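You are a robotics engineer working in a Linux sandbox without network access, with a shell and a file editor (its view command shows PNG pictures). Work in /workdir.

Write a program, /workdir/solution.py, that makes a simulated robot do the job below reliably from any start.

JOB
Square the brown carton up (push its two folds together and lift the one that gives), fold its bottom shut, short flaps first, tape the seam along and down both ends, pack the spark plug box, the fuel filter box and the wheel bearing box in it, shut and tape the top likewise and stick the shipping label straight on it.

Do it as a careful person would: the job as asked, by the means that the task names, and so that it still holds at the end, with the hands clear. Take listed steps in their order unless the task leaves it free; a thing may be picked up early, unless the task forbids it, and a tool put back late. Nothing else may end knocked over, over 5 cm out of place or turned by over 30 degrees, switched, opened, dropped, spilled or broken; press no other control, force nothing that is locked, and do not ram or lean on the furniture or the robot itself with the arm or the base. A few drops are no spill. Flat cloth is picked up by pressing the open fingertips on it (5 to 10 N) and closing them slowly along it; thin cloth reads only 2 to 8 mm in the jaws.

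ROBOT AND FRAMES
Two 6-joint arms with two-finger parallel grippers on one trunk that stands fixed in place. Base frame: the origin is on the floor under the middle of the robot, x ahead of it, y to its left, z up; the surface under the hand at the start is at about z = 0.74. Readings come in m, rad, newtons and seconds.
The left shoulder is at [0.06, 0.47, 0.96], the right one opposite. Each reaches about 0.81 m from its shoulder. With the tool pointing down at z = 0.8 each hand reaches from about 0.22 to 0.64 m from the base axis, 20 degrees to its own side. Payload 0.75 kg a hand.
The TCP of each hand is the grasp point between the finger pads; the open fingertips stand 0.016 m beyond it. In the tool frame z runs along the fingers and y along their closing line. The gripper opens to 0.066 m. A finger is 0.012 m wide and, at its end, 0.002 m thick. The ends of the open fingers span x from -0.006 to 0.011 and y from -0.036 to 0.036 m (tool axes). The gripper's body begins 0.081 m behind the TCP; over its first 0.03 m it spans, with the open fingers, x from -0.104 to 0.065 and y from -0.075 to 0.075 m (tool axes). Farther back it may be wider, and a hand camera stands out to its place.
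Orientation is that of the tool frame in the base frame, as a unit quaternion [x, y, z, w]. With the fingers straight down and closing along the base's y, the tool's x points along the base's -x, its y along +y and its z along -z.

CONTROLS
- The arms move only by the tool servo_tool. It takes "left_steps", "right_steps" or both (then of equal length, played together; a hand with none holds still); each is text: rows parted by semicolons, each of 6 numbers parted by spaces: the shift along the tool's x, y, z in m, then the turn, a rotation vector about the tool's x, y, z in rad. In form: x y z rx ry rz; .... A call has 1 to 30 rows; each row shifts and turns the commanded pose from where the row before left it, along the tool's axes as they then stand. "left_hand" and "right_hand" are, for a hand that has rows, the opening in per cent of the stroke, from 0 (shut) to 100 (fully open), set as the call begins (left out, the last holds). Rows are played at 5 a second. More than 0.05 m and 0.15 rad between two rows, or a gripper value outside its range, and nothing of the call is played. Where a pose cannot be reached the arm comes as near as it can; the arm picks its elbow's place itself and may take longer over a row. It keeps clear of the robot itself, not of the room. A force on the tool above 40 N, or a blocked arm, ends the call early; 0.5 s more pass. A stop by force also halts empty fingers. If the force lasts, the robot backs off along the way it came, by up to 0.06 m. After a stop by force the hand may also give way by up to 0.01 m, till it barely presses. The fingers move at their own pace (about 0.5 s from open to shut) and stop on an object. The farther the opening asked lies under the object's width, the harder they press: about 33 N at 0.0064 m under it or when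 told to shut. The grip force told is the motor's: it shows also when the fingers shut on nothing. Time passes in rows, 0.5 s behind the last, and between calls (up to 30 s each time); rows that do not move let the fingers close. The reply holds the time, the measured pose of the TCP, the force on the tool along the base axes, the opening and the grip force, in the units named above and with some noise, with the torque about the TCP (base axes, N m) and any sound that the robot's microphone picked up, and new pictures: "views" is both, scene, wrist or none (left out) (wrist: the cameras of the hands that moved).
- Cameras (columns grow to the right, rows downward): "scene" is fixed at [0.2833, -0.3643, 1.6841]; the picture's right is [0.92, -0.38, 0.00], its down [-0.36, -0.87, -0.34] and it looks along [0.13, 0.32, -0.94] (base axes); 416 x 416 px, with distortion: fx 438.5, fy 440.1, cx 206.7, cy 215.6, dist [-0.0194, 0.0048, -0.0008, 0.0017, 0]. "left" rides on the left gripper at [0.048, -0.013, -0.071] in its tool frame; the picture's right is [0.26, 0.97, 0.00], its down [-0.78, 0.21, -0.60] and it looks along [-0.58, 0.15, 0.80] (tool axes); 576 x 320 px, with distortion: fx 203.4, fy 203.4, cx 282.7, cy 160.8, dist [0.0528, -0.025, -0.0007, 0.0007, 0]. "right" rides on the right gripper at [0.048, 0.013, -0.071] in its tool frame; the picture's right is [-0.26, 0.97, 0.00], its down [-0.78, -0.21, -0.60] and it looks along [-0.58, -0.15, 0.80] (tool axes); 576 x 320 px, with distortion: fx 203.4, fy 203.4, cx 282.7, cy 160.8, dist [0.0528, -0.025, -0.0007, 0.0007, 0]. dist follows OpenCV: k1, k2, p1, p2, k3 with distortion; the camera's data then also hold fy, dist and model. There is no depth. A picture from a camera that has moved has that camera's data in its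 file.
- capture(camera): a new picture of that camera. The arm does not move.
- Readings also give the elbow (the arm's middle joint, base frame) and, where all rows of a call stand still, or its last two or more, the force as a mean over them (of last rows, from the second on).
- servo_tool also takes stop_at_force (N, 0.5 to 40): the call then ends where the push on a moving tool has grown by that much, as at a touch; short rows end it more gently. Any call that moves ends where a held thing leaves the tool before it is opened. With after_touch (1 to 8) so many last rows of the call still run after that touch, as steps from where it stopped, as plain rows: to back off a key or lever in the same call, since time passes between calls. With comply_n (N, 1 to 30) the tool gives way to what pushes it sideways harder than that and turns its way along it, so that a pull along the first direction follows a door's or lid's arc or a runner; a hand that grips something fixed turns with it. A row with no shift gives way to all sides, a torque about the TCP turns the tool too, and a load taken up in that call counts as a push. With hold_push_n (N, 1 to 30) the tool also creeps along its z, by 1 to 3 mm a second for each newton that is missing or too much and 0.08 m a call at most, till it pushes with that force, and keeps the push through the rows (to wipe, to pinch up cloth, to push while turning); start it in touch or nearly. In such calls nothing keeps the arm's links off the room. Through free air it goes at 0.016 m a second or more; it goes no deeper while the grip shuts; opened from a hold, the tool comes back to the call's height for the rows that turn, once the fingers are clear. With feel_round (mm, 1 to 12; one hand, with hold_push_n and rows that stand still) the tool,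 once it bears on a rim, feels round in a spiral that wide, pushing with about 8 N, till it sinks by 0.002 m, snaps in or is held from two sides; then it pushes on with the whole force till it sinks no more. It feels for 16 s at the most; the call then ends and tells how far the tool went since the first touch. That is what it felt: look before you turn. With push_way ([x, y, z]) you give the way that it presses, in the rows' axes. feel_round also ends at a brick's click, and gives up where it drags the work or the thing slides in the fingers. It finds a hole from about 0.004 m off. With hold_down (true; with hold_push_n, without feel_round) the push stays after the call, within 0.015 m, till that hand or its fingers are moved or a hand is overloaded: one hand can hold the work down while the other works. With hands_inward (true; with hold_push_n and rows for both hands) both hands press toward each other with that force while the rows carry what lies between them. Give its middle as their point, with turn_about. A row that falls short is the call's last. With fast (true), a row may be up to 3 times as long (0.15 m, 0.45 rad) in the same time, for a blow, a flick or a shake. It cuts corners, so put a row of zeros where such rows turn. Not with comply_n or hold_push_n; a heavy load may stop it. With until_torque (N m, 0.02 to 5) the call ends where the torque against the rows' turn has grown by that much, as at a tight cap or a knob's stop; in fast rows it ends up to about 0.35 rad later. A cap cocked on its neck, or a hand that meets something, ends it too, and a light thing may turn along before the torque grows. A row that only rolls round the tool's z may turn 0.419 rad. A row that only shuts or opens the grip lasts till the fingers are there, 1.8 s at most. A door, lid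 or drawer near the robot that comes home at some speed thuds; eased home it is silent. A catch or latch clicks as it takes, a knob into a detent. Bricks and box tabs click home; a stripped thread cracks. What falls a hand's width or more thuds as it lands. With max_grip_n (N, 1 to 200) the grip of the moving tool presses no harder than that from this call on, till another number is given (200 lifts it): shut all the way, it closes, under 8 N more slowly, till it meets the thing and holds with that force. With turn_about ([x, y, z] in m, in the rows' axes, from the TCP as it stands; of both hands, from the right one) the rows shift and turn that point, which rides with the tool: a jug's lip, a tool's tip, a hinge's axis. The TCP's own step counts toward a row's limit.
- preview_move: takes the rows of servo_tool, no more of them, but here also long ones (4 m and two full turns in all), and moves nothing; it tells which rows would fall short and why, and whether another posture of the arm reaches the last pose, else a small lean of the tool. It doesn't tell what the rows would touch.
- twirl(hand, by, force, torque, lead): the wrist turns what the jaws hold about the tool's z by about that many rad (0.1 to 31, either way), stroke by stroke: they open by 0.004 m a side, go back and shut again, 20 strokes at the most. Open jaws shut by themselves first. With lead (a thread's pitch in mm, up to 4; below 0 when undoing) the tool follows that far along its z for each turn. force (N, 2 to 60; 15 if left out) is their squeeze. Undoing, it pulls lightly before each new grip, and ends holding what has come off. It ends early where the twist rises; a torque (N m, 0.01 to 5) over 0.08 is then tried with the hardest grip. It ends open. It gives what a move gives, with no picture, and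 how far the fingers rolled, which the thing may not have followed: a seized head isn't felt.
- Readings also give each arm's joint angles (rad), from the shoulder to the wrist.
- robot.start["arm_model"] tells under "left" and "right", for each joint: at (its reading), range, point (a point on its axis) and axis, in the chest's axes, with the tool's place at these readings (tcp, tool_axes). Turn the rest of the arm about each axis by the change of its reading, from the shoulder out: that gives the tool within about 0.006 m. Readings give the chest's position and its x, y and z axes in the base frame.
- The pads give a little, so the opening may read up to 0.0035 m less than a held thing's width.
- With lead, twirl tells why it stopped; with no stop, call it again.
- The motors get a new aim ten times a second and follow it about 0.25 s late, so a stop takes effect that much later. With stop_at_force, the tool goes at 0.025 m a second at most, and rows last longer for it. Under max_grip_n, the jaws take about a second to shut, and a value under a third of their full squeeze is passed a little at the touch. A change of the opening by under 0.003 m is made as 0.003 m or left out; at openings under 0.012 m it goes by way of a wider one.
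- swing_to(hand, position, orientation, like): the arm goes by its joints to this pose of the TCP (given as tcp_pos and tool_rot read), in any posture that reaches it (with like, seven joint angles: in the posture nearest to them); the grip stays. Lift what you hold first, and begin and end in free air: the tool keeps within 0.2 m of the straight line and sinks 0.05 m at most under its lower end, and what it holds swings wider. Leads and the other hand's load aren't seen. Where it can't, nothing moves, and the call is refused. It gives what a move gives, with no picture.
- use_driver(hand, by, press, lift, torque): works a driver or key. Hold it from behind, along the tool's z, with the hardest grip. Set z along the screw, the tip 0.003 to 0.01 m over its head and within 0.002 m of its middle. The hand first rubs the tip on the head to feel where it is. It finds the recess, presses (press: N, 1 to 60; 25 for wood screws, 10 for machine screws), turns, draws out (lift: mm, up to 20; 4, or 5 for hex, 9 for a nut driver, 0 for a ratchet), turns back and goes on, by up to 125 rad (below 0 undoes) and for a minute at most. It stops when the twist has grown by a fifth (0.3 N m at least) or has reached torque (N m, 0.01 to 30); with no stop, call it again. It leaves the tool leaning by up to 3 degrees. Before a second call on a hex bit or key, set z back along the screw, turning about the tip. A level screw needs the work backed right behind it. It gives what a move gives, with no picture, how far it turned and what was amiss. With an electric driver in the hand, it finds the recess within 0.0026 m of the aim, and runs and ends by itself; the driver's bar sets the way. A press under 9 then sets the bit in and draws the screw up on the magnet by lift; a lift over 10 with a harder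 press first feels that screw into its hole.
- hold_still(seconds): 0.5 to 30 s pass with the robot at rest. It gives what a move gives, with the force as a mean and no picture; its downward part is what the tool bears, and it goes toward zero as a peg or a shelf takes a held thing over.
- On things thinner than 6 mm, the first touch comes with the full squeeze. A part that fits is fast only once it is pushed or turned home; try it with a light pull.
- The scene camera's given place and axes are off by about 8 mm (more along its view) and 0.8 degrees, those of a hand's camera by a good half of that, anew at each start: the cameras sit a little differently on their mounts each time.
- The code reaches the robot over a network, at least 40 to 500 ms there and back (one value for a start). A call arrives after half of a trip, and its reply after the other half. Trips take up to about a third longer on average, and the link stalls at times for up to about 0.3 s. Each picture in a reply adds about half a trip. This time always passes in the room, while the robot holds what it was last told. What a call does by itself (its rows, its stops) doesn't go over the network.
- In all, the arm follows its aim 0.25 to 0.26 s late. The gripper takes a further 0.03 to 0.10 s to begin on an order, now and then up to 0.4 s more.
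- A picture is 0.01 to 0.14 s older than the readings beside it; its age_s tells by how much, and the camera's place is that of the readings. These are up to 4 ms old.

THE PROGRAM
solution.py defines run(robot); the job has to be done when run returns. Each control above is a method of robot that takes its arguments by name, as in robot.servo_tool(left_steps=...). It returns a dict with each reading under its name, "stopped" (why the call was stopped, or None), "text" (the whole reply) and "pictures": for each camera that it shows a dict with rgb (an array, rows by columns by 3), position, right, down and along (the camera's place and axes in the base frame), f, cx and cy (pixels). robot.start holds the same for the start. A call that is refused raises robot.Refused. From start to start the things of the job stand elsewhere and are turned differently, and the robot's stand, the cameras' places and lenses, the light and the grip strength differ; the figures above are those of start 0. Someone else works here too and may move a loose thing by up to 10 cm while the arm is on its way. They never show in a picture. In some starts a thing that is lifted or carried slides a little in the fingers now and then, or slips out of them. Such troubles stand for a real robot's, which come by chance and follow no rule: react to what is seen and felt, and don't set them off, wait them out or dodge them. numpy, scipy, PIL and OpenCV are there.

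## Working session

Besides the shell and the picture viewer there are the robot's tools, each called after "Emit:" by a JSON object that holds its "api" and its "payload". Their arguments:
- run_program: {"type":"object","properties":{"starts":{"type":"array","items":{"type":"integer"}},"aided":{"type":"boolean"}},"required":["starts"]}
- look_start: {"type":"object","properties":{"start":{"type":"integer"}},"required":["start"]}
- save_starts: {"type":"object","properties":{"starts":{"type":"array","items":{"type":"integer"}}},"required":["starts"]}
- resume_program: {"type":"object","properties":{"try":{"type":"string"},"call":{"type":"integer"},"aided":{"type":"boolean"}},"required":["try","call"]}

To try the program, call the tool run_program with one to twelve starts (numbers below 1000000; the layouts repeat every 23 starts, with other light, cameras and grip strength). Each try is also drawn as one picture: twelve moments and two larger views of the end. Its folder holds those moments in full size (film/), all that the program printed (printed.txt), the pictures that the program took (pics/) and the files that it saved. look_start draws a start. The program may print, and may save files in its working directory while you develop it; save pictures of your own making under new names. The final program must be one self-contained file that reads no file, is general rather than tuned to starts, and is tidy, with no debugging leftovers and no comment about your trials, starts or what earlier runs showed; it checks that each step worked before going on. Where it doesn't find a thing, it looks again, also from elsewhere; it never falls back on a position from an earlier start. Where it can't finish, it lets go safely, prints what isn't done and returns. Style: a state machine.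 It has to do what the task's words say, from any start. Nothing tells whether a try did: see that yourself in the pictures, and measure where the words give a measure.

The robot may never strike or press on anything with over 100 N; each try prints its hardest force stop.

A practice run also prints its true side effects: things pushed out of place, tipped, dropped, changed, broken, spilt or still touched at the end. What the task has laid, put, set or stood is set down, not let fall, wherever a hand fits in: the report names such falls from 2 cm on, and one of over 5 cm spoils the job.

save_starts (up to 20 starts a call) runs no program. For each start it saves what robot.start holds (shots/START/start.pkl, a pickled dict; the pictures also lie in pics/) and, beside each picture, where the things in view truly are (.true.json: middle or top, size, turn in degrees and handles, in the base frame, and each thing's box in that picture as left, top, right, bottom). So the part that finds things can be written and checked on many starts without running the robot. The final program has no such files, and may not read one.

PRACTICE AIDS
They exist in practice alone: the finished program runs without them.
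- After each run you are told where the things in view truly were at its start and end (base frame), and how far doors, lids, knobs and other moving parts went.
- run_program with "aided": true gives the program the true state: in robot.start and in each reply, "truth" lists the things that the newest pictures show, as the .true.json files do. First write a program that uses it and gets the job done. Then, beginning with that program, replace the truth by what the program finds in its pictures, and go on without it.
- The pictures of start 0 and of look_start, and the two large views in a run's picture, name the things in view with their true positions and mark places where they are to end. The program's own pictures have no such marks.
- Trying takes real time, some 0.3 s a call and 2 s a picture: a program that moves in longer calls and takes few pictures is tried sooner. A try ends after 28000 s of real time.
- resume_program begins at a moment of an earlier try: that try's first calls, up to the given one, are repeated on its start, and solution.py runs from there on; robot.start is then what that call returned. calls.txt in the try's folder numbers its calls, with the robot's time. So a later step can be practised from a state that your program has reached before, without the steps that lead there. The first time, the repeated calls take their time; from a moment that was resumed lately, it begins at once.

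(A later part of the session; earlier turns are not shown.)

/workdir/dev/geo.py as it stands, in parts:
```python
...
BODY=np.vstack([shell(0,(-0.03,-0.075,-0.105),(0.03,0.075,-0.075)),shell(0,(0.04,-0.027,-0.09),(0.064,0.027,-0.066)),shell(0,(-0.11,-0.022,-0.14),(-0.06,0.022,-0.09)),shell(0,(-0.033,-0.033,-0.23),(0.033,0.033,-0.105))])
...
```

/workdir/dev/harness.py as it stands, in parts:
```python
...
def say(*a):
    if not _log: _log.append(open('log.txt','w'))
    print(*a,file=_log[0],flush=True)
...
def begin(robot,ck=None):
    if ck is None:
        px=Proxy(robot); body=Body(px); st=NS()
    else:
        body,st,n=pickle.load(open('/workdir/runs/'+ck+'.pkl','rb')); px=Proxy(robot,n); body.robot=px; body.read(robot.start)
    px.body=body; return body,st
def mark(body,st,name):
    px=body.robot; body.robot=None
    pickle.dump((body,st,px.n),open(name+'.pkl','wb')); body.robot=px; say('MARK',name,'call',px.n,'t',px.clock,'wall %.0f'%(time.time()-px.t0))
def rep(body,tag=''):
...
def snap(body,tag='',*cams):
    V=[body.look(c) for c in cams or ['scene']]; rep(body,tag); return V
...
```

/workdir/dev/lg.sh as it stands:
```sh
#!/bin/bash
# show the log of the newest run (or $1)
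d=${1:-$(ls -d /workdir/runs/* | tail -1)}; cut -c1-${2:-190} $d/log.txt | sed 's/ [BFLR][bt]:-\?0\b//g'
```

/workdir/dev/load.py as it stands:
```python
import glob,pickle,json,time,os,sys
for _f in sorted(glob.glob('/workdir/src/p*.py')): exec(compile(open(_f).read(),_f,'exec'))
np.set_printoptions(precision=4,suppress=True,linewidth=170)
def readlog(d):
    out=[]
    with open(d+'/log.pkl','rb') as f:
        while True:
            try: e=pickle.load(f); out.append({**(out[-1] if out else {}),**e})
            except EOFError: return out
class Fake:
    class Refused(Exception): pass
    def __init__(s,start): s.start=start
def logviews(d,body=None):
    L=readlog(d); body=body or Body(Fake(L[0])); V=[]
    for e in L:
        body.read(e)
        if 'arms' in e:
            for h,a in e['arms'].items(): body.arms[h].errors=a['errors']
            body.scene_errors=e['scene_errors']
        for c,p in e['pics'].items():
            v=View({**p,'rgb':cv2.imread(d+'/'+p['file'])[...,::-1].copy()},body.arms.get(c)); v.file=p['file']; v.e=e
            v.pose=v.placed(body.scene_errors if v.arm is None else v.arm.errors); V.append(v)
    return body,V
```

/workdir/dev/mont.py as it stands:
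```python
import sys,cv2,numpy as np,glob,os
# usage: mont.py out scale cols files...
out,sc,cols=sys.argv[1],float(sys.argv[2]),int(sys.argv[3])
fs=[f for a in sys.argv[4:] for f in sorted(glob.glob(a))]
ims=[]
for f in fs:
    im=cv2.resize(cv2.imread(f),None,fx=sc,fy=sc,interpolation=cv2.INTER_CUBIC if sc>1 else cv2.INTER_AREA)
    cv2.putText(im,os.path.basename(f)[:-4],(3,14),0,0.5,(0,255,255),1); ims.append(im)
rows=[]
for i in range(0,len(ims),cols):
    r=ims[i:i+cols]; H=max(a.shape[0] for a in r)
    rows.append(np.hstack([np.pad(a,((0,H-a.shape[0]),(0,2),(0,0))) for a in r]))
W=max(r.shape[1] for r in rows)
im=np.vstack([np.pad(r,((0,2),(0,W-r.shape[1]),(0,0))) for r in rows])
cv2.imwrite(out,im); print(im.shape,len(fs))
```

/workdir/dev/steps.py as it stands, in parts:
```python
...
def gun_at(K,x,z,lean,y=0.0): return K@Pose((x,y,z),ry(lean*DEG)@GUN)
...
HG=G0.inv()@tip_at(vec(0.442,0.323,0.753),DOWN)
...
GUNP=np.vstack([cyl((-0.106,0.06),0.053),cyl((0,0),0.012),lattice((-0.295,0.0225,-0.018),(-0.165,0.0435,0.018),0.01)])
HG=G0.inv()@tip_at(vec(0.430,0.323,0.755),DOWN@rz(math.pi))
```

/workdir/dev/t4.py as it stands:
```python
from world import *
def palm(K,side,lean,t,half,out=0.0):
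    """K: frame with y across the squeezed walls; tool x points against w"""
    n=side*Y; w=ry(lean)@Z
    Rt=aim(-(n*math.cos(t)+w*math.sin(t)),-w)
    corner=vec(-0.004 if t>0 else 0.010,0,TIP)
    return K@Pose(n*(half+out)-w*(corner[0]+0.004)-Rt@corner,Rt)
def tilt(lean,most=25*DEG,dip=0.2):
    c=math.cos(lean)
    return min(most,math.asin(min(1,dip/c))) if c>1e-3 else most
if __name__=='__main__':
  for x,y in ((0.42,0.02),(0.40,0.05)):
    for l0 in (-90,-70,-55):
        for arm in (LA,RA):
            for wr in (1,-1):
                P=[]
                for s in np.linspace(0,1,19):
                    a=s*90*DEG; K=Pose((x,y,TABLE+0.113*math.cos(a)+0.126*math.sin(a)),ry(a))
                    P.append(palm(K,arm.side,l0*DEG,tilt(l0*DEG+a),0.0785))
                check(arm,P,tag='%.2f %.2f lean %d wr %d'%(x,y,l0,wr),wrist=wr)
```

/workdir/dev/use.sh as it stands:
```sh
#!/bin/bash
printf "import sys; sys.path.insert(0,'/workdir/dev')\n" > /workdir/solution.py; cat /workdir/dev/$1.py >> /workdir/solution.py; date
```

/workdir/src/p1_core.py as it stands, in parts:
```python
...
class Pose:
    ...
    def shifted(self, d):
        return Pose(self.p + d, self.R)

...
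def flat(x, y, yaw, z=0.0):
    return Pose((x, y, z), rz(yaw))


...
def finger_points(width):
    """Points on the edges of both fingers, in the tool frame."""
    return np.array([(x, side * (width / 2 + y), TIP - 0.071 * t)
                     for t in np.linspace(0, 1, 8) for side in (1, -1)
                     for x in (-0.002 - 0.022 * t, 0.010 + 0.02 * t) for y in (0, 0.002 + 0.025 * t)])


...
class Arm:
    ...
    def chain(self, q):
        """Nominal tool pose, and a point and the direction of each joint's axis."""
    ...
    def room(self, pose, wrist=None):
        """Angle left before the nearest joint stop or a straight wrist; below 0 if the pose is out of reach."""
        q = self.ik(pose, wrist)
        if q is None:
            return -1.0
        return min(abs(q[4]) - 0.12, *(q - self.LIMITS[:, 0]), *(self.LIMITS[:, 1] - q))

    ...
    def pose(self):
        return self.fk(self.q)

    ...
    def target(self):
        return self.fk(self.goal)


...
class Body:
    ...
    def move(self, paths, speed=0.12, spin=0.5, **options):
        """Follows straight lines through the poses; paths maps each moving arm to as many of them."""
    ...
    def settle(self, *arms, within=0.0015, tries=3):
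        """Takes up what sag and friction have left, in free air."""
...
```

View /workdir/v/a.png

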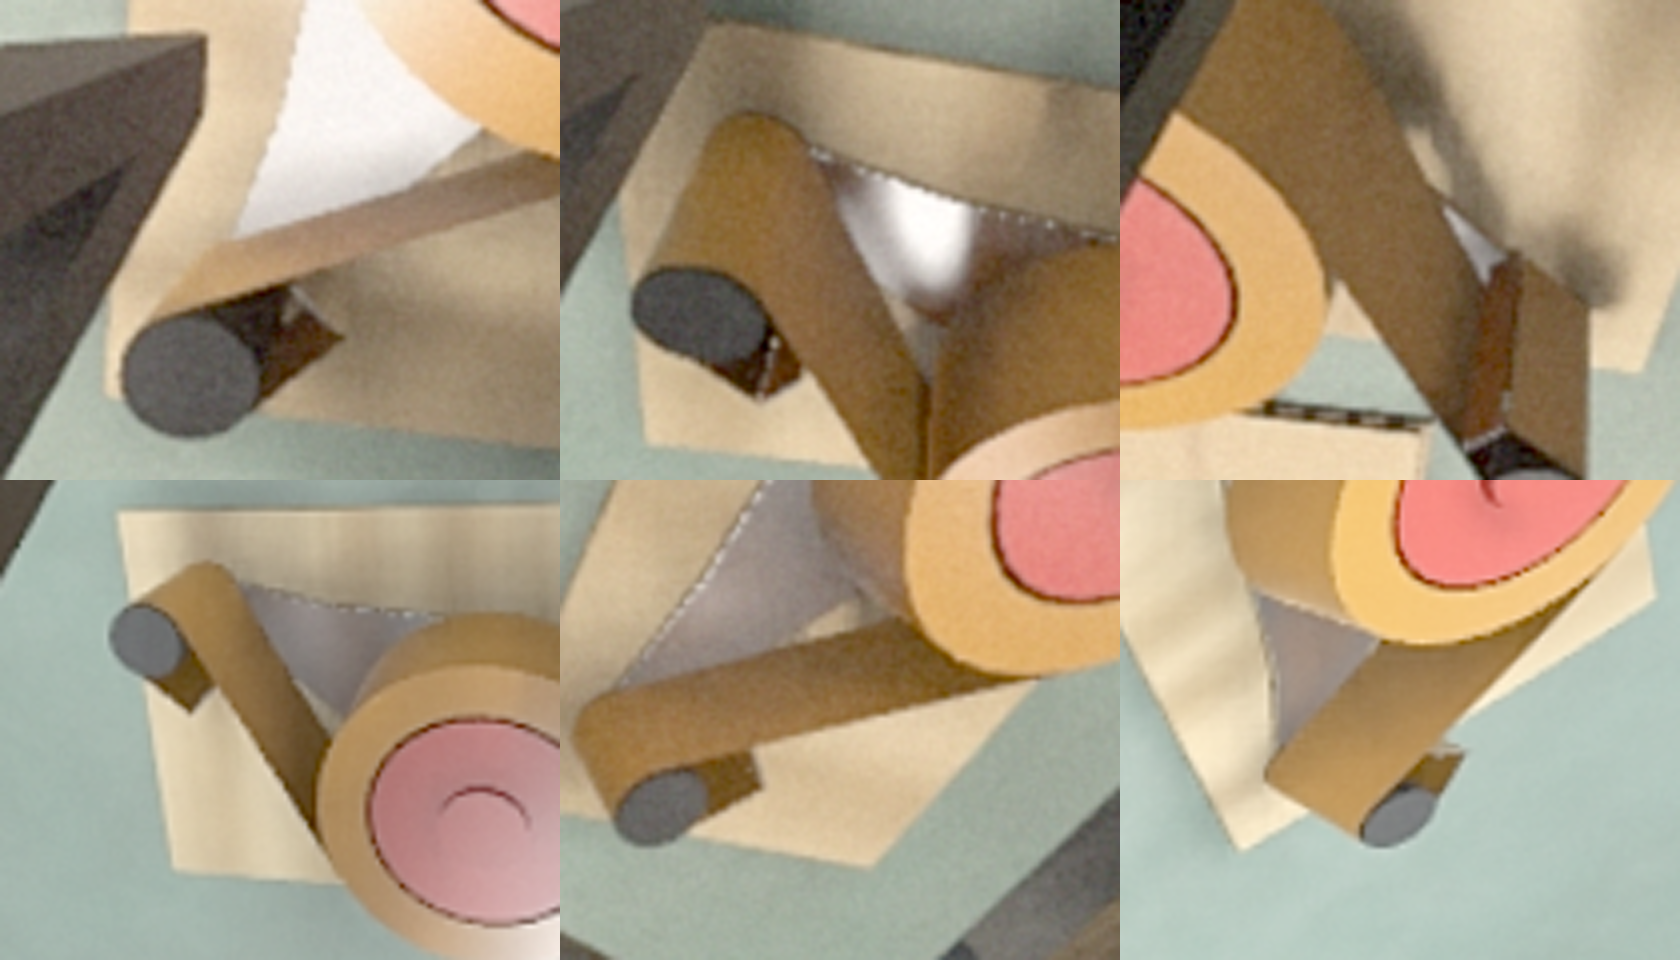

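```bash
cd /workdir && cat > dev/e24.py <<'E'
from harness import *
from steps import *
H=Pose((0,0,0.007))@HG
def gun(b,K):
    t=b.robot.fresh.get('red tape gun'); G=b.left.pose@H.inv()
    say('     roller',(K.inv()@G.p).round(4),'off',t and ((vec(*t['centre'])-G@vec(-0.141,0.05,0))*1000).round(),t and (t['yaw'],t['tilt']),[n for n in b.robot.fresh if 'tape' in n and 'gun' not in n])
@guarded
def run(robot):
    b,st=begin(robot,'053_start20/before'); L,R=b.left,b.right; P=(L,R); K=st.K
    def go(ks,f=(0,0),speed=0.04,**kw):
        b.move({L:[gun_at(K,*k)@H for k in ks]},speed=speed,push={L:K.R@vec(f[0],0,3.8+f[1])},**kw)
    b.move({R:R.target.shifted(-0.006*Z)})
    go([(-0.145,0.08,-20),(-0.095,0.085,0)],speed=0.08); b.settle(L); snap(b,'above'); gun(b,K); mark(b,st,'above')
    x=-0.095
    for f in (6,12,20,28):
        go([(x,0.0665,0)],(0,-f),0.02); x+=0.015
        go([(x,0.0665,0)],(0,-f),0.02); snap(b,'f%d'%f); gun(b,K)
    mark(b,st,'rolled')
    go([(x+0.005,0.095,0)],(0,0),0.03); snap(b,'lifted'); gun(b,K)
E
dev/use.sh e24
```

```text
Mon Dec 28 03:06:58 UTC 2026
```

Emit:
{"api": "resume_program", "payload": {"try": "053_start20", "call": 187, "aided": true}}

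```text
start 20: the program ran to its end; ended at 313 s after 19 calls; force stops 0; side effects: pk gun is still touched; pk carton back bottom is still touched; pk carton front bottom is still touched; picture: runs/056_start20/film.png
truly, at the start (base frame, m): brown carton middle [0.465, 0.105, 0.742], turned -90.0 degrees; spark plug box middle [0.355, -0.325, 0.759], turned -90.0 degrees; brown carton inside top [0.42, 0.105, 0.818], turned -90.0 degrees; fuel filter box middle [0.43, -0.35, 0.763], turned -90.0 degrees; wheel bearing box middle [0.435, -0.24, 0.758], turned -90.0 degrees; shipping label middle [0.56, -0.315, 0.821], turned -90.0 degrees; spares board middle [0.48, -0.295, 0.743], turned -90.0 degrees; label feeder middle [0.586, -0.315, 0.783], turned -90.0 degrees; brown carton left bottom flap middle [0.38, 0.14, 0.748], turned to 0.0 degrees (shut 90.0, open 0.0); brown carton front bottom flap middle [0.376, 0.105, 0.742], turned to 0.0 degrees (shut 90.0, open 0.0); brown carton left wall middle [0.465, 0.14, 0.748], turned to 2.0 degrees (shut 90.0, open 0.0); brown carton back bottom flap middle [0.376, -0.045, 0.751], turned to 0.0 degrees (shut 90.0, open 0.0); brown carton back wall middle [0.465, -0.045, 0.751], turned to 178.0 degrees (shut 90.0, open 0.0); brown carton right bottom flap middle [0.38, -0.08, 0.744], turned to -0.0 degrees (shut 90.0, open 0.0); brown carton left top flap middle [0.55, 0.14, 0.748], turned to 0.0 degrees (shut 90.0, open 0.0); brown carton front top flap middle [0.554, 0.105, 0.742], turned to 0.0 degrees (shut 90.0, open 0.0)
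truly, at the end (base frame, m): brown carton middle [0.367, 0.108, 0.866], turned -146.0 degrees; brown carton inside top [0.41, 0.044, 0.911], turned -146.0 degrees; shipping label middle [0.56, -0.315, 0.821], turned -90.0 degrees; brown carton back bottom flap middle [0.427, 0.009, 0.917], turned to 90.5 degrees (shut 90.0, open 0.0); brown carton left bottom flap middle [0.468, 0.086, 0.905], turned to 101.6 degrees (shut 90.0, open 0.0); brown carton front bottom flap middle [0.389, 0.076, 0.917], turned to 90.6 degrees (shut 90.0, open 0.0); red tape gun middle [0.334, 0.001, 1.101], turned 142.0 degrees; brown carton back wall middle [0.448, -0.023, 0.866], turned to 92.6 degrees (shut 90.0, open 0.0); brown carton right bottom flap middle [0.347, 0.0, 0.909], turned to 96.6 degrees (shut 90.0, open 0.0); brown carton left wall middle [0.5, 0.105, 0.866], turned to 87.4 degrees (shut 90.0, open 0.0); brown carton back top flap middle [0.448, -0.023, 0.778], turned to -0.1 degrees (shut 90.0, open 0.0); brown carton left top flap middle [0.5, 0.105, 0.782], turned to 0.0 degrees (shut 90.0, open 0.0); brown carton front top flap middle [0.368, 0.106, 0.778], turned to 3.1 degrees (shut 90.0, open 0.0); brown carton right top flap middle [0.315, -0.02, 0.782], turned to 0.1 degrees (shut 90.0, open 0.0); tape gun board middle [0.48, 0.34, 0.743], turned -90.0 degrees; carton leaflet middle [0.785, -0.03, 0.873], turned -90.0 degrees
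truly, parts that move: brown carton left bottom flap turns from 90 (shut) to 0 (open) degrees: 0 at the start, 0 to 101.6 on the way, 101.6 at the end; brown carton front bottom flap turns from 90 (shut) to 0 (open) degrees: 0 at the start, 0 to 90.6 on the way, 90.6 at the end; brown carton left wall turns from 90 (shut) to 0 (open) degrees: 2 at the start, 2 to 87.4 on the way, 87.4 at the end; brown carton back bottom flap turns from 90 (shut) to 0 (open) degrees: 0 at the start, 0 to 90.5 on the way, 90.5 at the end; brown carton back wall turns from 90 (shut) to 0 (open) degrees: 178 at the start, 92.6 to 178 on the way, 92.6 at the end; brown carton right bottom flap turns from 90 (shut) to 0 (open) degrees: -0 at the start, -0 to 96.6 on the way, 96.6 at the end; brown carton left top flap turns from 90 (shut) to 0 (open) degrees: 0 at the start, 0 to 0 on the way, 0 at the end; brown carton front top flap turns from 90 (shut) to 0 (open) degrees: 0 at the start, 0 to 3.5 on the way, 3.1 at the end
```

```bash
cd /workdir && dev/lg.sh "" 230; d=$(ls -d runs/* | tail -1); cat > dev/crop.py <<'E'
import sys,cv2,numpy as np,glob,os
# crop.py out scale cols x0 y0 x1 y1 globs
out,sc,cols=sys.argv[1],float(sys.argv[2]),int(sys.argv[3]); x0,y0,x1,y1=map(int,sys.argv[4:8])
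fs=[f for a in sys.argv[8:] for f in sorted(glob.glob(a))]
ims=[]
for f in fs:
    im=cv2.resize(cv2.imread(f)[y0:y1,x0:x1],None,fx=sc,fy=sc,interpolation=cv2.INTER_CUBIC); cv2.putText(im,os.path.basename(f)[:-4],(3,14),0,0.5,(0,255,255),1); ims.append(np.pad(im,((0,2),(0,2),(0,0))))
while len(ims)%cols: ims.append(ims[0]*0)
cv2.imwrite(out,np.vstack([np.hstack(ims[i:i+cols]) for i in range(0,len(ims),cols)]))
E
python3 dev/crop.py v/a.png 2.2 3 130 70 340 260 "$d/p*_scene.png"
```

```text
192 above l e[-1, 0, -1] F[4, -8, -6] w22 r e[-1, 0, 1] F[-1, -1, 18] w66 |  Bb:90 Bw:93 Fb:91 Ft:3 Lb:101 Lw:87 Rb:97 C[0.367, 0.108, 0.866] y-146 t90
     roller [-0.0957  0.0016  0.0836] off [-2.  1.  3.] (-65.0, 92) []
MARK above call 192 t 298.3 wall 10
  #193 heard: rip
  #194 heard: rip
195 f6 l e[-1, -1, -4] F[4, -11, -2] w22 r e[-1, 0, 1] F[0, -1, 17] w66 |  Bb:90 Bw:93 Fb:91 Ft:3 Lb:101 Lw:87 Rb:97 C[0.367, 0.108, 0.866] y-146 t90
     roller [-0.0809  0.0019  0.063 ] off [-1.  0.  2.] (-52.0, 92) []
198 f12 l e[-7, -3, -4] F[0, -11, 2] w22 r e[-1, 0, 1] F[1, 0, 17] w66 |  Bb:90 Bw:93 Fb:91 Ft:3 Lb:101 Lw:87 Rb:97 C[0.367, 0.108, 0.866] y-146 t90
     roller [-0.0772  0.0037  0.0616] off [-2.  1.  3.] (-100.0, 92) []
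  #200 heard: rip
201 f20 l e[-12, -5, -3] F[-3, -11, 8] w22 r e[2, -1, 2] F[3, 0, 16] w66 |  Bb:90 Bw:93 Fb:91 Ft:3 Lb:101 Lw:87 Rb:97 C[0.367, 0.108, 0.866] y-146 t90
     roller [-0.0697  0.0042  0.0624] off [-3.  0.  3.] (-134.0, 91) []
204 f28 l e[-16, -6, -3] F[-6, -12, 16] w22 r e[5, -3, 1] F[5, 1, 15] w66 |  Bb:90 Bw:93 Fb:91 Ft:4 Lb:102 Lw:87 Rb:97 C[0.367, 0.108, 0.866] y-146 t90
     roller [-0.0603  0.0061  0.0624] off [-5.  1.  4.] (-150.0, 90) []
MARK rolled call 204 t 310.5 wall 33
206 lifted l e[-3, -4, -4] F[-2, -2, -12] w22 r e[4, -2, 1] F[1, 0, 17] w66 |  Bb:90 Bw:93 Fb:91 Ft:3 Lb:102 Lw:87 Rb:97 C[0.367, 0.108, 0.866] y-146 t90
     roller [-0.0399  0.0006  0.0897] off [-6.  6.  3.] (142.0, 83) []
```

View /workdir/v/a.png

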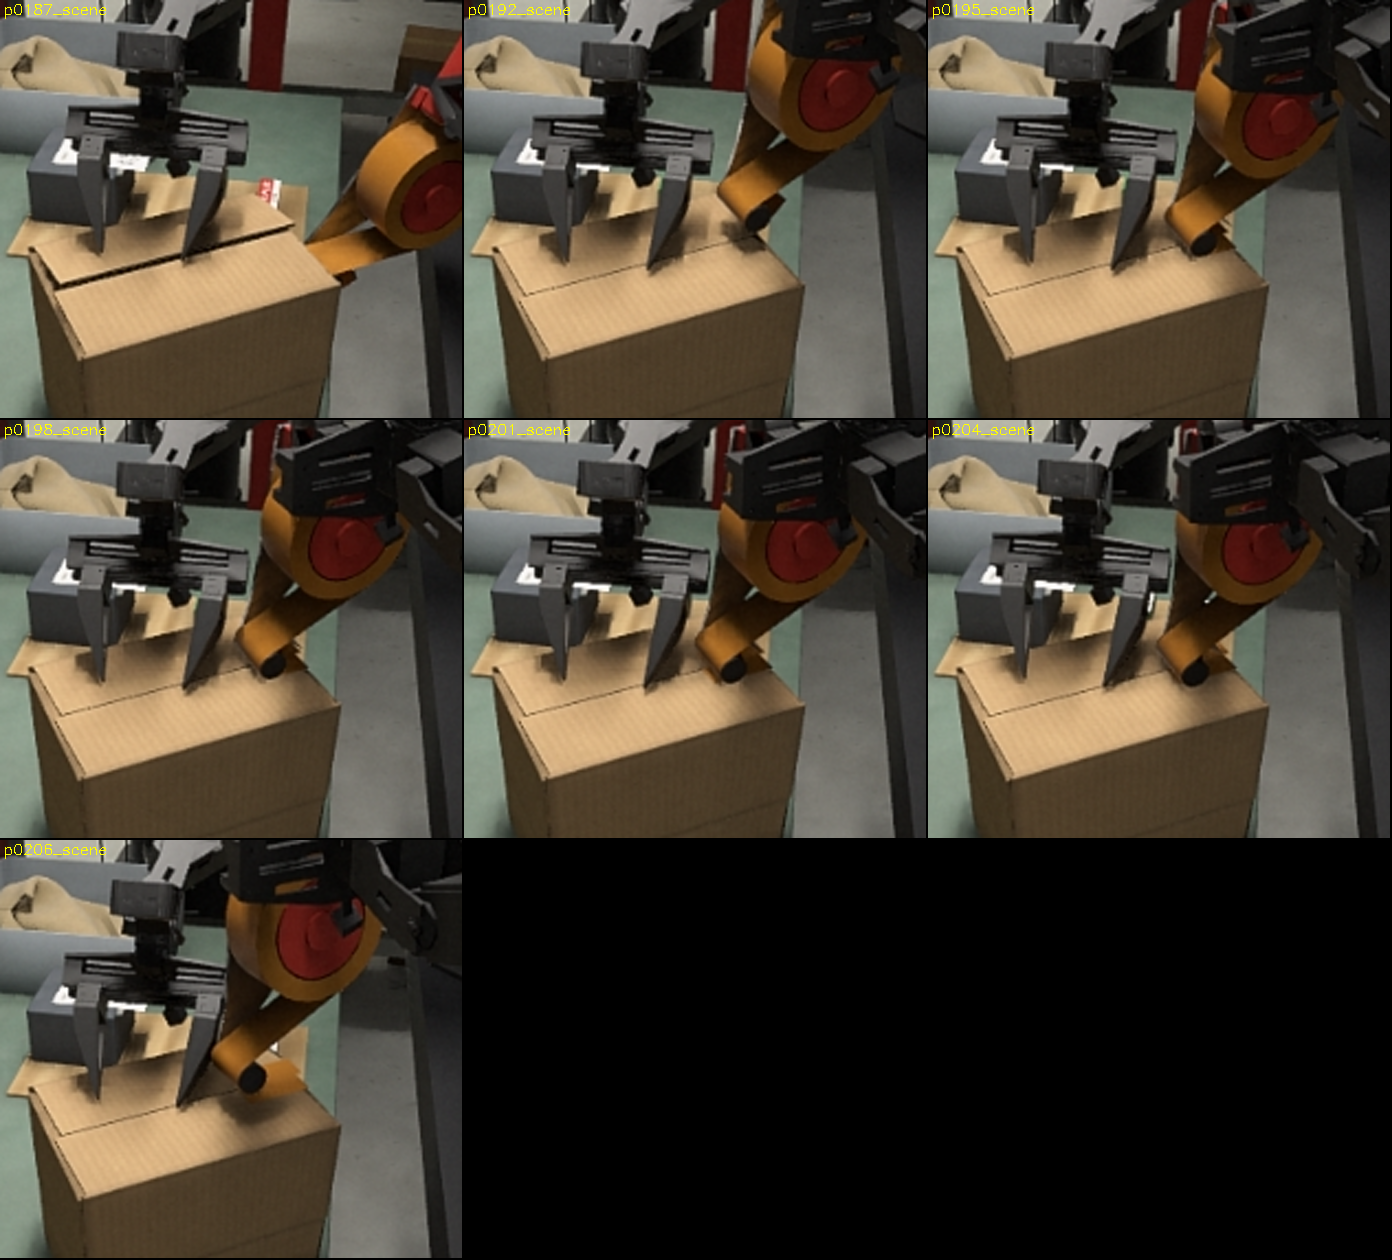

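```bash
cd /workdir; cat dev/world.py dev/geo.py; sed -n 1,25p dev/t4.py; cat dev/e22.py; python3 dev/mont.py v/a.png 1 2 'runs/005_start21/pics/017_left.png' 'runs/005_start21/pics/042_left.png' 'runs/005_start21/pics/050_left.png' 'runs/005_start21/pics/064_left.png' 'runs/056_start20/film/*11*'; ls runs/056_start20/film
```

```text
from load import *
from truth0 import truth,flatpose
def obstacles(S,G):
    """S: spares board frame (x along .35), G: gun centre frame"""
    return dict(feeder=Block(S@flat(0.094,-0.02,0),0.142,0.12,0.082),red=Block(S@flat(-0.125,-0.03,0),0.026,0.088,0.032),green=Block(S@flat(-0.05,-0.055,0),0.036,0.07,0.04),
      blue=Block(S@flat(-0.045,0.055,0),0.048,0.048,0.03),handle=Block(G@flat(-0.089,-0.017,0),0.13,0.022,0.053),roll=Block(G@flat(0.035,0.01,0),0.106,0.106,0.064),roller=Block(G@flat(0.12,-0.035,0),0.07,0.056,0.063),
      table=Block(flat(0.6,0,0),0.7,1.6,0.0),leaflet=Block(flat(0.8,-0.03,0),0.2,0.44,0.265))
def worlds():
    out={}
    for s in range(21):
        T=truth(s)
        if 'spares board' not in T: continue
        t=T['spares board']; S=flat(*t['centre'][:2],(t['yaw']+90)*DEG)
        g=T.get('red tape gun'); G=flat(*g['centre'][:2],g['yaw']*DEG) if g else flat(0.45,0.325,0)
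        out[s]=obstacles(S,G)
    return out
W=worlds()
def check(arm,poses,width=STROKE,skip=(),tag='',wrist=1):
    pts=np.vstack([HAND_BODY,finger_points(width)]); P=np.vstack([p@pts for p in poses]); o={}
    for s,w in W.items():
        for k,b in w.items():
            if k in skip: continue
            d=b.distance(P).min()
            if d<o.get(k,(0.02,))[0]: o[k]=(round(d,3),s)
    Q=[arm.ik(p,wrist) for p in poses]; room=min(arm.room(p,wrist) for p in poses)
    if any(q is None for q in Q): print(tag,arm.name,'UNREACHABLE',[i for i,q in enumerate(Q) if q is None]); return
    Q=np.array(Q)/DEG
    print(tag,arm.name,'room %.0f jump %.0f'%(room/DEG,abs(np.diff(Q,axis=0)).max() if len(Q)>1 else 0),Q.min(0).round(),Q.max(0).round(),{k:(float(v[0]),v[1]) for k,v in o.items()})
LA,RA=Arm('left'),Arm('right')
from world import *
from scipy.spatial import cKDTree
class Box:
    def __init__(s,frame,half): s.frame=frame; s.half=vec(*half)
    distance=Block.distance
def panels(K,up=(0,0,0,0),down=(0,0)):
    """K at wall centre; up: near,far,left,right flap angles (deg); down: short,long"""
    o={}
    for n,yaw,d,w,h,a,a2 in (('near',180,0.11,0.075,0.0475,up[0],down[0]),('far',0,0.11,0.075,0.0475,up[1],down[0]),('left',90,0.075,0.11,0.051,up[2],down[1]),('right',-90,0.075,0.11,0.051,up[3],down[1])):
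        F=K@Pose(R=rz(yaw*DEG))
        o[n+'W']=Box(F@Pose((d+0.00175,0,0)),(0.00175,w,h))
        o[n+'F']=Box(F@Pose((d,0,h),ry(-a*DEG))@Pose((0.00175,0,0.0375)),(0.00175,w-0.003,0.0375))
        o[n+'D']=Box(F@Pose((d,0,-h),ry(a2*DEG))@Pose((0.00175,0,-0.0375)),(0.00175,w-0.003,0.0375))
    return o
def dense(lo,hi): return lattice(lo,hi,0.006)
CAM=vec(0.052,0,-0.078)
def shell(P,lo,hi): 
    P=dense(lo,hi); return P[((abs(P-lo)<1e-6)|(abs(P-hi)<1e-6)).any(1)]
BODY=np.vstack([shell(0,(-0.03,-0.075,-0.105),(0.03,0.075,-0.075)),shell(0,(0.04,-0.027,-0.09),(0.064,0.027,-0.066)),shell(0,(-0.11,-0.022,-0.14),(-0.06,0.022,-0.09)),shell(0,(-0.033,-0.033,-0.23),(0.033,0.033,-0.105))])
def limb(arm,pose,wrist):
    q=arm.ik(pose,wrist); _,p,_=arm.chain(q); return np.linspace(p[2],p[3],16)
def near(obs,P):
    d,k=min((b.distance(P).min(),k) for k,b in obs.items()); return '%s %.0f'%(k,d*1000)
def apart(PL,PR,wl=STROKE,wr=STROKE,bl=1,br=1,extra=None):
    A=PL@np.vstack([BODY,finger_points(wl)]); B=PR@np.vstack([BODY,finger_points(wr)])
    if extra is not None: A=np.vstack([A,extra])
    d=cKDTree(A).query(B)[0].min()
    try:
        a,b=limb(LA,PL,bl),limb(RA,PR,br)
        d=min(d,cKDTree(A).query(b)[0].min()-0.035,cKDTree(B).query(a)[0].min()-0.035,cKDTree(a).query(b)[0].min()-0.07)
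    except Exception: pass
    return d
def short(K,side,d,h,y,tau,beta,width=STROKE):
    """inner fingertip d inside the hinge, h above it"""
    R=aim(vec(math.tan(beta*DEG) if side>0 else 0,-side*math.tan(tau*DEG),-1),side*Y)
    inner=-np.sign(R[0,1])*side
    return K@Pose(vec(side*(0.11-d),-side*y,0.0475+h)-R@vec(-0.002,inner*width/2,TIP),R)
SHORT=[(-0.035,0.09,0.01,54,28),(-0.035,0.058,0.01,46,22),(0.012,0.052,0.01,38,16),(0.04,0.04,0.022,32,12),(0.04,0.0,0.043,28,12),(0.036,-0.028,0.043,27,12)]
def long_(K,side,x,d,h,tau,skew=0,width=0.0):
    R=rz(skew*DEG)@aim(vec(0,-side*math.sin(tau*DEG),-math.cos(tau*DEG)),side*Y)
    return K@Pose(vec(x,side*(0.075-d),0.051+h)-R@vec(0.010,0,TIP),R)
if __name__=='__main__':
    K=flat(0.419,0.027,0,0.866)
    for k in SHORT[:2]: print([round(r.room(short(K,r.side,*k))/DEG) for r in (LA,RA)])
    for k in ((-0.02,0.055,50),(0.03,0.045,45),(0.055,0.004,45)):
        a=max(0,math.degrees(math.atan2(k[0],k[1]))); O=panels(K,(90,90,a,a)); P={s:long_(K,s,0,*k) for s in (1,-1)}
        print(k,'a %.0f'%a,[(near(O,P[r.side]@BODY),round(r.room(P[r.side])/DEG)) for r in (LA,RA)],'apart %.0f'%(1000*apart(P[1],P[-1])))
from world import *
def palm(K,side,lean,t,half,out=0.0):
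    """K: frame with y across the squeezed walls; tool x points against w"""
    n=side*Y; w=ry(lean)@Z
    Rt=aim(-(n*math.cos(t)+w*math.sin(t)),-w)
    corner=vec(-0.004 if t>0 else 0.010,0,TIP)
    return K@Pose(n*(half+out)-w*(corner[0]+0.004)-Rt@corner,Rt)
def tilt(lean,most=25*DEG,dip=0.2):
    c=math.cos(lean)
    return min(most,math.asin(min(1,dip/c))) if c>1e-3 else most
if __name__=='__main__':
  for x,y in ((0.42,0.02),(0.40,0.05)):
    for l0 in (-90,-70,-55):
        for arm in (LA,RA):
            for wr in (1,-1):
                P=[]
                for s in np.linspace(0,1,19):
                    a=s*90*DEG; K=Pose((x,y,TABLE+0.113*math.cos(a)+0.126*math.sin(a)),ry(a))
                    P.append(palm(K,arm.side,l0*DEG,tilt(l0*DEG+a),0.0785))
                check(arm,P,tag='%.2f %.2f lean %d wr %d'%(x,y,l0,wr),wrist=wr)
from harness import *
from steps import *
def gun(b,tag=''):
    t=b.robot.fresh.get('red tape gun'); say('     gun',t and (t['centre'],t['yaw'],t['tilt']),'pred',(b.left.pose@HG.inv()@vec(-0.141,0.05,0)).round(3),[ (n,t) for n,t in b.robot.fresh.items() if 'tape' in n and 'gun' not in n])
@guarded
def run(robot):
    b,st=begin(robot,'051_start20/held'); L,R=b.left,b.right; P=(L,R)
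    K=flat(0.411,0.044,34*DEG,0.866); st.K=K
    g=(rolled(G0,7)@HG).shifted(-0.005*Z)
    b.sweep({L:REST}); b.sweep({L:L.ik(g.back(0.12),-1)}); b.move({L:g.back(0.06)},left_hand=70); b.settle(L)
    b.move({L:g},speed=0.05); b.settle(L); snap(b,'around','left','scene'); gun(b)
    b.grip(L,0.0); b.call('hold_still',seconds=0.5); snap(b,'gripped','left','scene'); gun(b); mark(b,st,'grip')
    b.move({L:[rolled(G0,a,0.001)@HG for a in range(15,86,10)]},speed=0.06,spin=0.4,push={L:1.5*Z}); snap(b,'rolled','left','scene'); gun(b)
    b.move({L:rolled(G0,85,0.1)@HG},speed=0.06,push={L:3.8*Z}); snap(b,'lifted','left'); 
    b.move({L:[gun_at(flat(0.5,0.36,0),0,0.92,-50)@HG,gun_at(flat(0.36,0.28,15*DEG),0,0.90,-25)@HG]}); snap(b,'hang','left','scene'); gun(b); mark(b,st,'hang')
(1046, 1284, 3) 6
00_291s.png
01_292s.png
02_292s.png
03_299s.png
04_302s.png
05_305s.png
06_305s.png
07_308s.png
08_311s.png
09_313s.png
10_313s.png
11_313s.png
```

View /workdir/runs/056_start20/film.png

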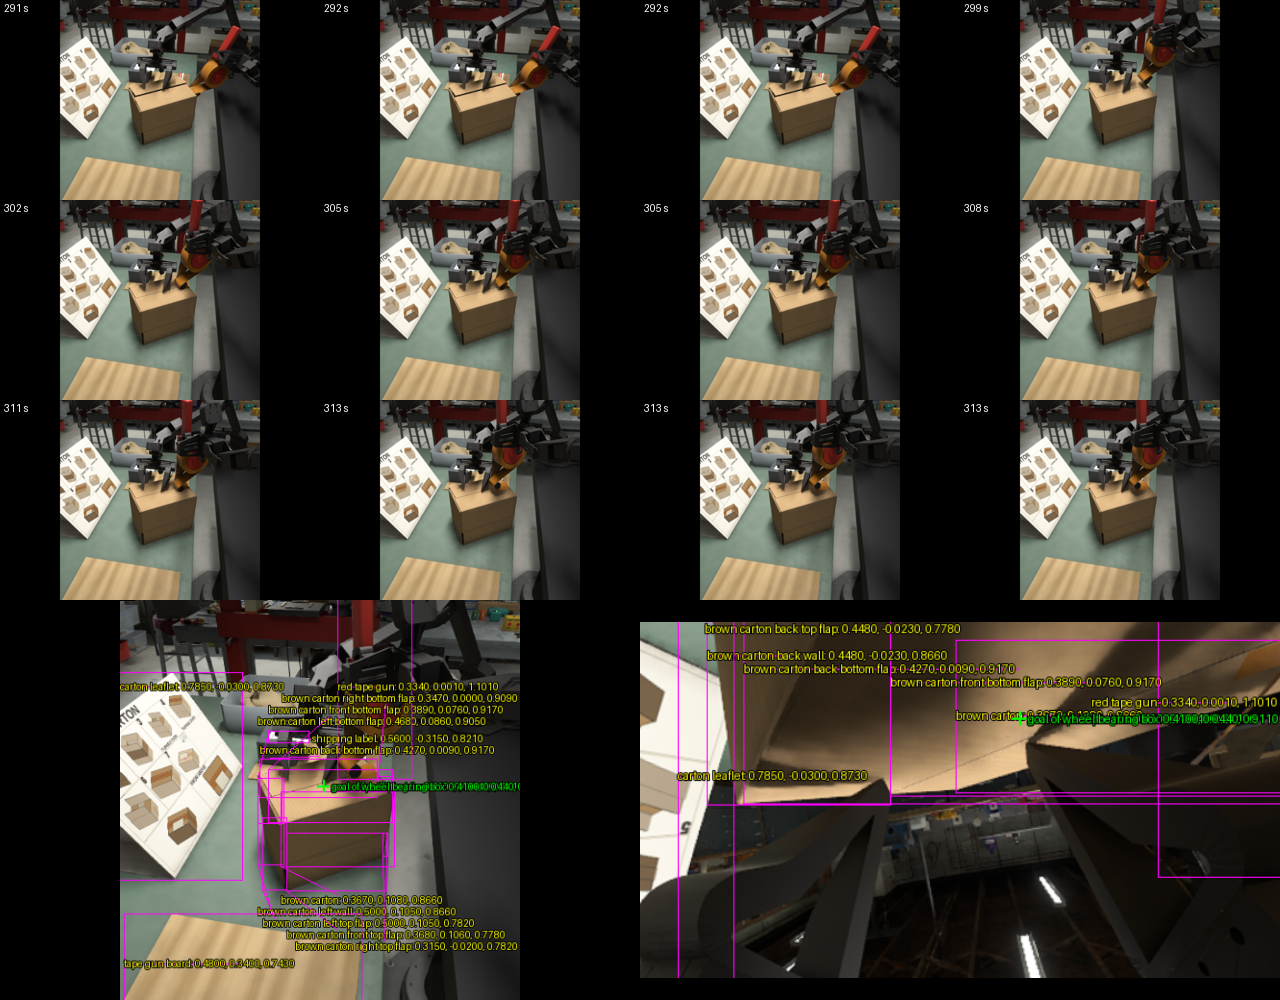

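```bash
cd /workdir && cat > dev/t20.py <<'E'
from steps import *
H=Pose((0,0,0.007))@HG
for hd,cx,cy in ((34,0.411,0.044),(20,0.415,0.04),(10,0.42,0.03),(0,0.42,0.02)):
  K=flat(cx,cy,hd*DEG,0.866); print('heading',hd)
  for k in [(-0.1255,0.0,t) for t in (-45,-60,-75,-90,-105)]+[(-0.11,0.0665,-60),(-0.1,0.0665,-20),(0.1,0.0665,-20),(0.1255,0.04,40),(0.1255,0.0,55),(0.1255,0,70)]:
    G=gun_at(K,*k); P=G@H; q=LA.ik(P,-1)
    B=P@np.vstack([BODY,finger_points(0.022)]); g=G@GUNP
    if q is None: print(k,'unreach'); continue
    _,p,_=LA.chain(q)
    lo=np.vstack([B,g]); m=lo[:,0]<0.19
    print(k,'room %.0f'%(LA.room(P,-1)/DEG),(q/DEG).round().astype(int),'tcp',P.p.round(2),'wrist',p[3].round(2),'low over stand %.3f'%(lo[m,2].min() if m.any() else 9),'xmax %.2f'%lo[:,0].max())
E
cd dev && python3 t20.py
```

```text
heading 34
(-0.1255, 0.0, -45) room 40 [ 90  30 104  43 -54 -74] tcp [ 0.17 -0.11  0.98] wrist [0.06 0.05 0.98] low over stand 0.847 xmax 0.33
(-0.1255, 0.0, -60) room 32 [ 92  38 101  44 -58 -87] tcp [ 0.16 -0.12  0.93] wrist [0.04 0.04 0.93] low over stand 0.815 xmax 0.33
(-0.1255, 0.0, -75) room 24 [ 93  46  97  44 -62 -99] tcp [ 0.15 -0.13  0.88] wrist [0.03 0.03 0.88] low over stand 0.785 xmax 0.33
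(-0.1255, 0.0, -90) room 16 [  93   54   94   42  -65 -110] tcp [ 0.15 -0.13  0.83] wrist [0.04 0.04 0.83] low over stand 0.758 xmax 0.33
(-0.1255, 0.0, -105) room 9 [  92   61   92   39  -69 -121] tcp [ 0.16 -0.12  0.78] wrist [0.05 0.04 0.78] low over stand 0.705 xmax 0.33
(-0.11, 0.0665, -60) room 42 [ 91  28 103  46 -52 -93] tcp [ 0.17 -0.12  1.  ] wrist [0.06 0.05 1.  ] low over stand 0.884 xmax 0.34
(-0.1, 0.0665, -20) room 29 [ 78  10 109  41 -36 -55] tcp [ 0.25 -0.06  1.1 ] wrist [0.14 0.1  1.1 ] low over stand 1.046 xmax 0.35
(0.1, 0.0665, -20) room 25 [ 47   6 114 -18 -32  -5] tcp [0.41 0.05 1.1 ] wrist [0.3  0.21 1.1 ] low over stand 9.000 xmax 0.52
(0.1255, 0.04, 40) room 39 [ 18  24  93 -60 -46  90] tcp [0.59 0.17 1.07] wrist [0.48 0.34 1.07] low over stand 9.000 xmax 0.67
(0.1255, 0.0, 55) room 35 [ 14  35  89 -58 -52  99] tcp [0.63 0.19 1.  ] wrist [0.51 0.36 1.  ] low over stand 9.000 xmax 0.71
(0.1255, 0, 70) room 27 [ 11  43  83 -59 -55 114] tcp [0.65 0.21 0.96] wrist [0.54 0.38 0.96] low over stand 9.000 xmax 0.75
heading 20
(-0.1255, 0.0, -45) room 49 [ 87  21 124  20 -56 -57] tcp [ 0.15 -0.05  0.98] wrist [0.08 0.13 0.98] low over stand 0.846 xmax 0.32
(-0.1255, 0.0, -60) room 41 [ 90  29 122  23 -63 -71] tcp [ 0.13 -0.06  0.93] wrist [0.06 0.13 0.93] low over stand 0.814 xmax 0.32
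(-0.1255, 0.0, -75) room 32 [ 92  38 119  24 -69 -84] tcp [ 0.12 -0.07  0.88] wrist [0.05 0.12 0.88] low over stand 0.783 xmax 0.32
(-0.1255, 0.0, -90) room 23 [ 92  47 116  23 -74 -96] tcp [ 0.12 -0.07  0.83] wrist [0.05 0.12 0.83] low over stand 0.753 xmax 0.32
(-0.1255, 0.0, -105) room 14 [  89   56  112   20  -79 -109] tcp [ 0.13 -0.06  0.78] wrist [0.06 0.13 0.78] low over stand 0.705 xmax 0.32
(-0.11, 0.0665, -60) room 45 [ 88  17 123  23 -52 -75] tcp [ 0.14 -0.06  1.  ] wrist [0.07 0.13 1.  ] low over stand 0.881 xmax 0.33
(-0.1, 0.0665, -20) room 25 [ 72   2 120   3 -32 -23] tcp [ 0.23 -0.02  1.1 ] wrist [0.16 0.16 1.1 ] low over stand 0.977 xmax 0.34
(0.1, 0.0665, -20) room 34 [ 39  10 109 -51 -41  23] tcp [0.42 0.04 1.1 ] wrist [0.35 0.23 1.1 ] low over stand 9.000 xmax 0.53
(0.1255, 0.04, 40) room 32 [ 18  38  68 -77 -54 109] tcp [0.62 0.12 1.07] wrist [0.55 0.31 1.07] low over stand 9.000 xmax 0.70
(0.1255, 0.0, 55) room 19 [ 16  51  59 -76 -57 121] tcp [0.66 0.13 1.  ] wrist [0.59 0.32 1.  ] low over stand 9.000 xmax 0.75
(0.1255, 0, 70) room 9 [ 14  61  46 -79 -58 139] tcp [0.69 0.14 0.96] wrist [0.62 0.33 0.96] low over stand 9.000 xmax 0.79
heading 10
(-0.1255, 0.0, -45) room 45 [ 81  15 133   1 -59 -46] tcp [ 0.14 -0.02  0.98] wrist [0.11 0.18 0.98] low over stand 0.846 xmax 0.31
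(-0.1255, 0.0, -60) room 38 [ 86  24 133   6 -67 -62] tcp [ 0.12 -0.02  0.93] wrist [0.08 0.18 0.93] low over stand 0.814 xmax 0.31
(-0.1255, 0.0, -75) room 29 [ 88  35 131   8 -75 -77] tcp [ 0.11 -0.02  0.88] wrist [0.07 0.17 0.88] low over stand 0.783 xmax 0.31
(-0.1255, 0.0, -90) room 23 [ 87  45 127   7 -82 -91] tcp [ 0.11 -0.02  0.83] wrist [0.07 0.17 0.83] low over stand 0.753 xmax 0.31
(-0.1255, 0.0, -105) room 15 [  84   55  122    4  -87 -105] tcp [ 0.12 -0.02  0.78] wrist [0.09 0.18 0.78] low over stand 0.705 xmax 0.31
(-0.11, 0.0665, -60) room 45 [ 83  11 133   3 -54 -62] tcp [ 0.13 -0.02  1.  ] wrist [0.1  0.18 1.  ] low over stand 0.881 xmax 0.33
(-0.1, 0.0665, -20) room 29 [ 64  -2 124 -27 -36   3] tcp [ 0.23 -0.    1.1 ] wrist [0.19 0.2  1.1 ] low over stand 0.977 xmax 0.34
(0.1, 0.0665, -20) room 43 [ 36  16 101 -65 -50  34] tcp [0.42 0.03 1.1 ] wrist [0.39 0.23 1.1 ] low over stand 9.000 xmax 0.53
(0.1255, 0.04, 40) room 15 [ 20  55  37 -89 -60 128] tcp [0.64 0.07 1.07] wrist [0.6  0.27 1.07] low over stand 9.000 xmax 0.72
(0.1255, 0.0, 55) unreach
(0.1255, 0, 70) unreach
heading 0
(-0.1255, 0.0, -45) room 37 [ 73  12 141 -19 -63 -36] tcp [0.14 0.02 0.98] wrist [0.14 0.22 0.98] low over stand 0.846 xmax 0.31
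(-0.1255, 0.0, -60) room 32 [ 78  21 142 -13 -73 -56] tcp [0.11 0.02 0.93] wrist [0.11 0.22 0.93] low over stand 0.814 xmax 0.31
(-0.1255, 0.0, -75) room 22 [ 80  33 140 -10 -83 -74] tcp [0.1  0.02 0.88] wrist [0.1  0.22 0.88] low over stand 0.783 xmax 0.31
(-0.1255, 0.0, -90) room 15 [ 80  44 136 -10 -90 -90] tcp [0.1  0.02 0.83] wrist [0.1  0.22 0.83] low over stand 0.753 xmax 0.31
(-0.1255, 0.0, -105) room 10 [  76   55  130  -14  -95 -106] tcp [0.12 0.02 0.78] wrist [0.12 0.22 0.78] low over stand 0.705 xmax 0.31
(-0.11, 0.0665, -60) room 37 [ 74   7 141 -18 -59 -50] tcp [0.13 0.02 1.  ] wrist [0.13 0.22 1.  ] low over stand 0.881 xmax 0.32
(-0.1, 0.0665, -20) room 39 [ 56  -3 126 -51 -46  21] tcp [0.22 0.02 1.1 ] wrist [0.22 0.22 1.1 ] low over stand 0.977 xmax 0.33
(0.1, 0.0665, -20) room 46 [ 34  21  92 -75 -59  43] tcp [0.42 0.02 1.1 ] wrist [0.42 0.22 1.1 ] low over stand 9.000 xmax 0.53
(0.1255, 0.04, 40) unreach
(0.1255, 0.0, 55) unreach
(0.1255, 0, 70) unreach
```

View /workdir/v/a.png

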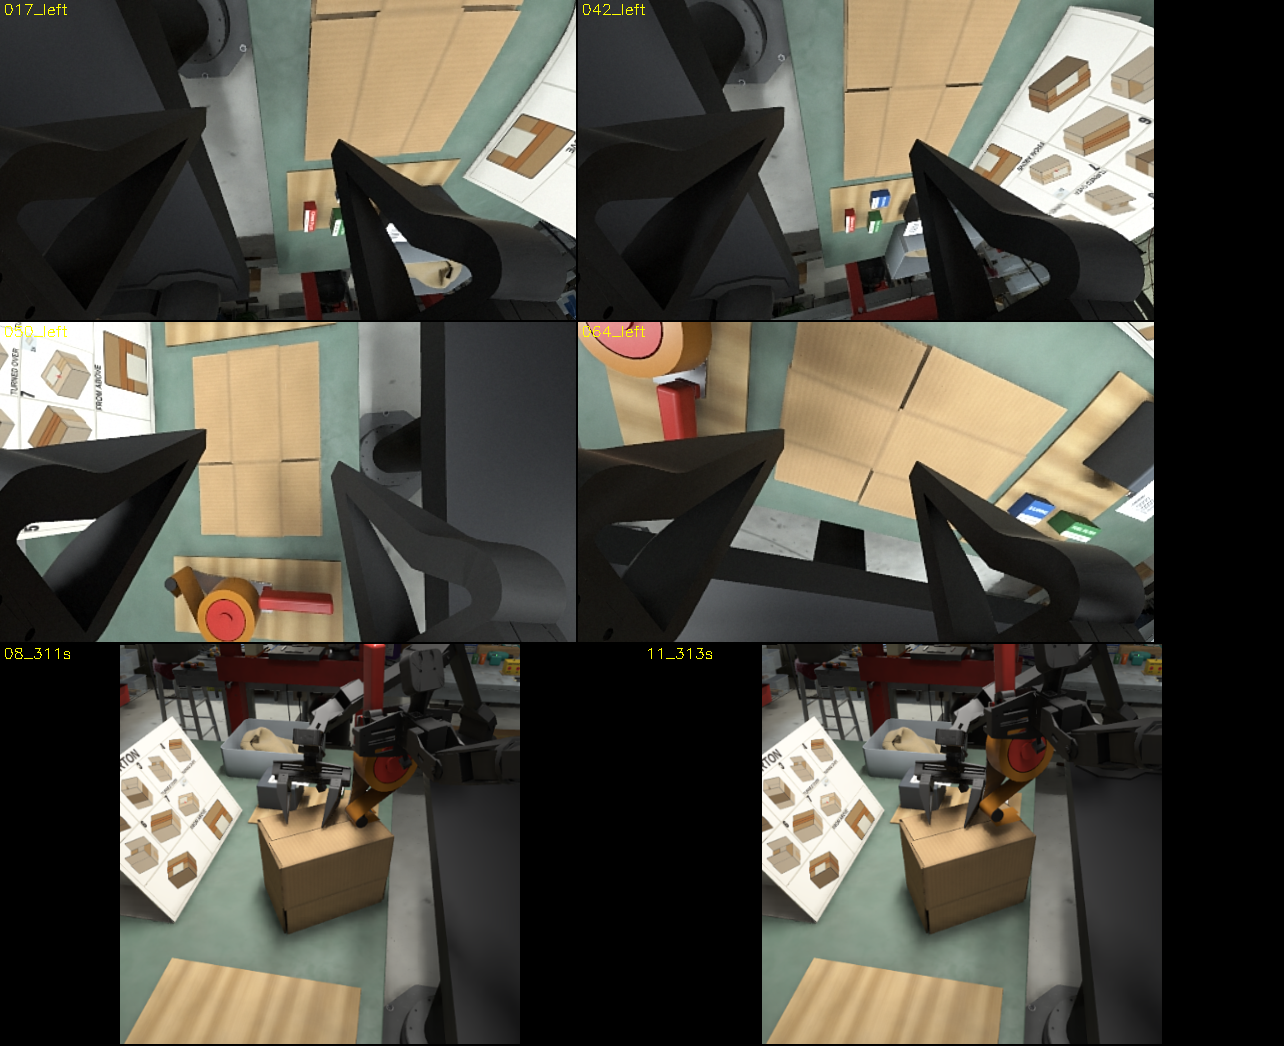

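```bash
cd /workdir && cat > dev/e25.py <<'E'
from harness import *
from steps import *
H=Pose((0,0,0.007))@HG
def gun(b,K):
    t=b.robot.fresh.get('red tape gun'); G=b.left.pose@H.inv()
    say('     roller',(K.inv()@G.p).round(4),'off',t and ((vec(*t['centre'])-G@vec(-0.141,0.05,0))*1000).round(),t and (t['yaw'],t['tilt']),'w',b.left.width)
@guarded
def run(robot):
    b,st=begin(robot,'056_start20/above'); L,R=b.left,b.right; P=(L,R); K=st.K
    def go(ks,f=(0,0),speed=0.04,**kw):
        b.move({L:[gun_at(K,*k)@H for k in ks]},speed=speed,push={L:K.R@vec(f[0],0,3.8+f[1])},**kw)
    th=-50
    go([(-0.145,0.08,-30),(-0.15,0.0,th),(-0.135,0.0,th)],speed=0.08); b.settle(L); snap(b,'before'); gun(b,K); mark(b,st,'before')
    z=0.0
    for d in (0.0,0.004,0.008,0.012,0.016,0.02):
        go([(-0.1255+d,z,th)],speed=0.02); z+=0.004
        go([(-0.1255+d,z,th)],speed=0.02); rep(b,'d %.3f'%d); gun(b,K)
    snap(b,'pressed'); gun(b,K); mark(b,st,'pressed')
    go([(-0.1255+d,0.05,th)],speed=0.02); snap(b,'up'); gun(b,K); mark(b,st,'up')
E
dev/use.sh e25
```

```text
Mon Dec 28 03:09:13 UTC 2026
```

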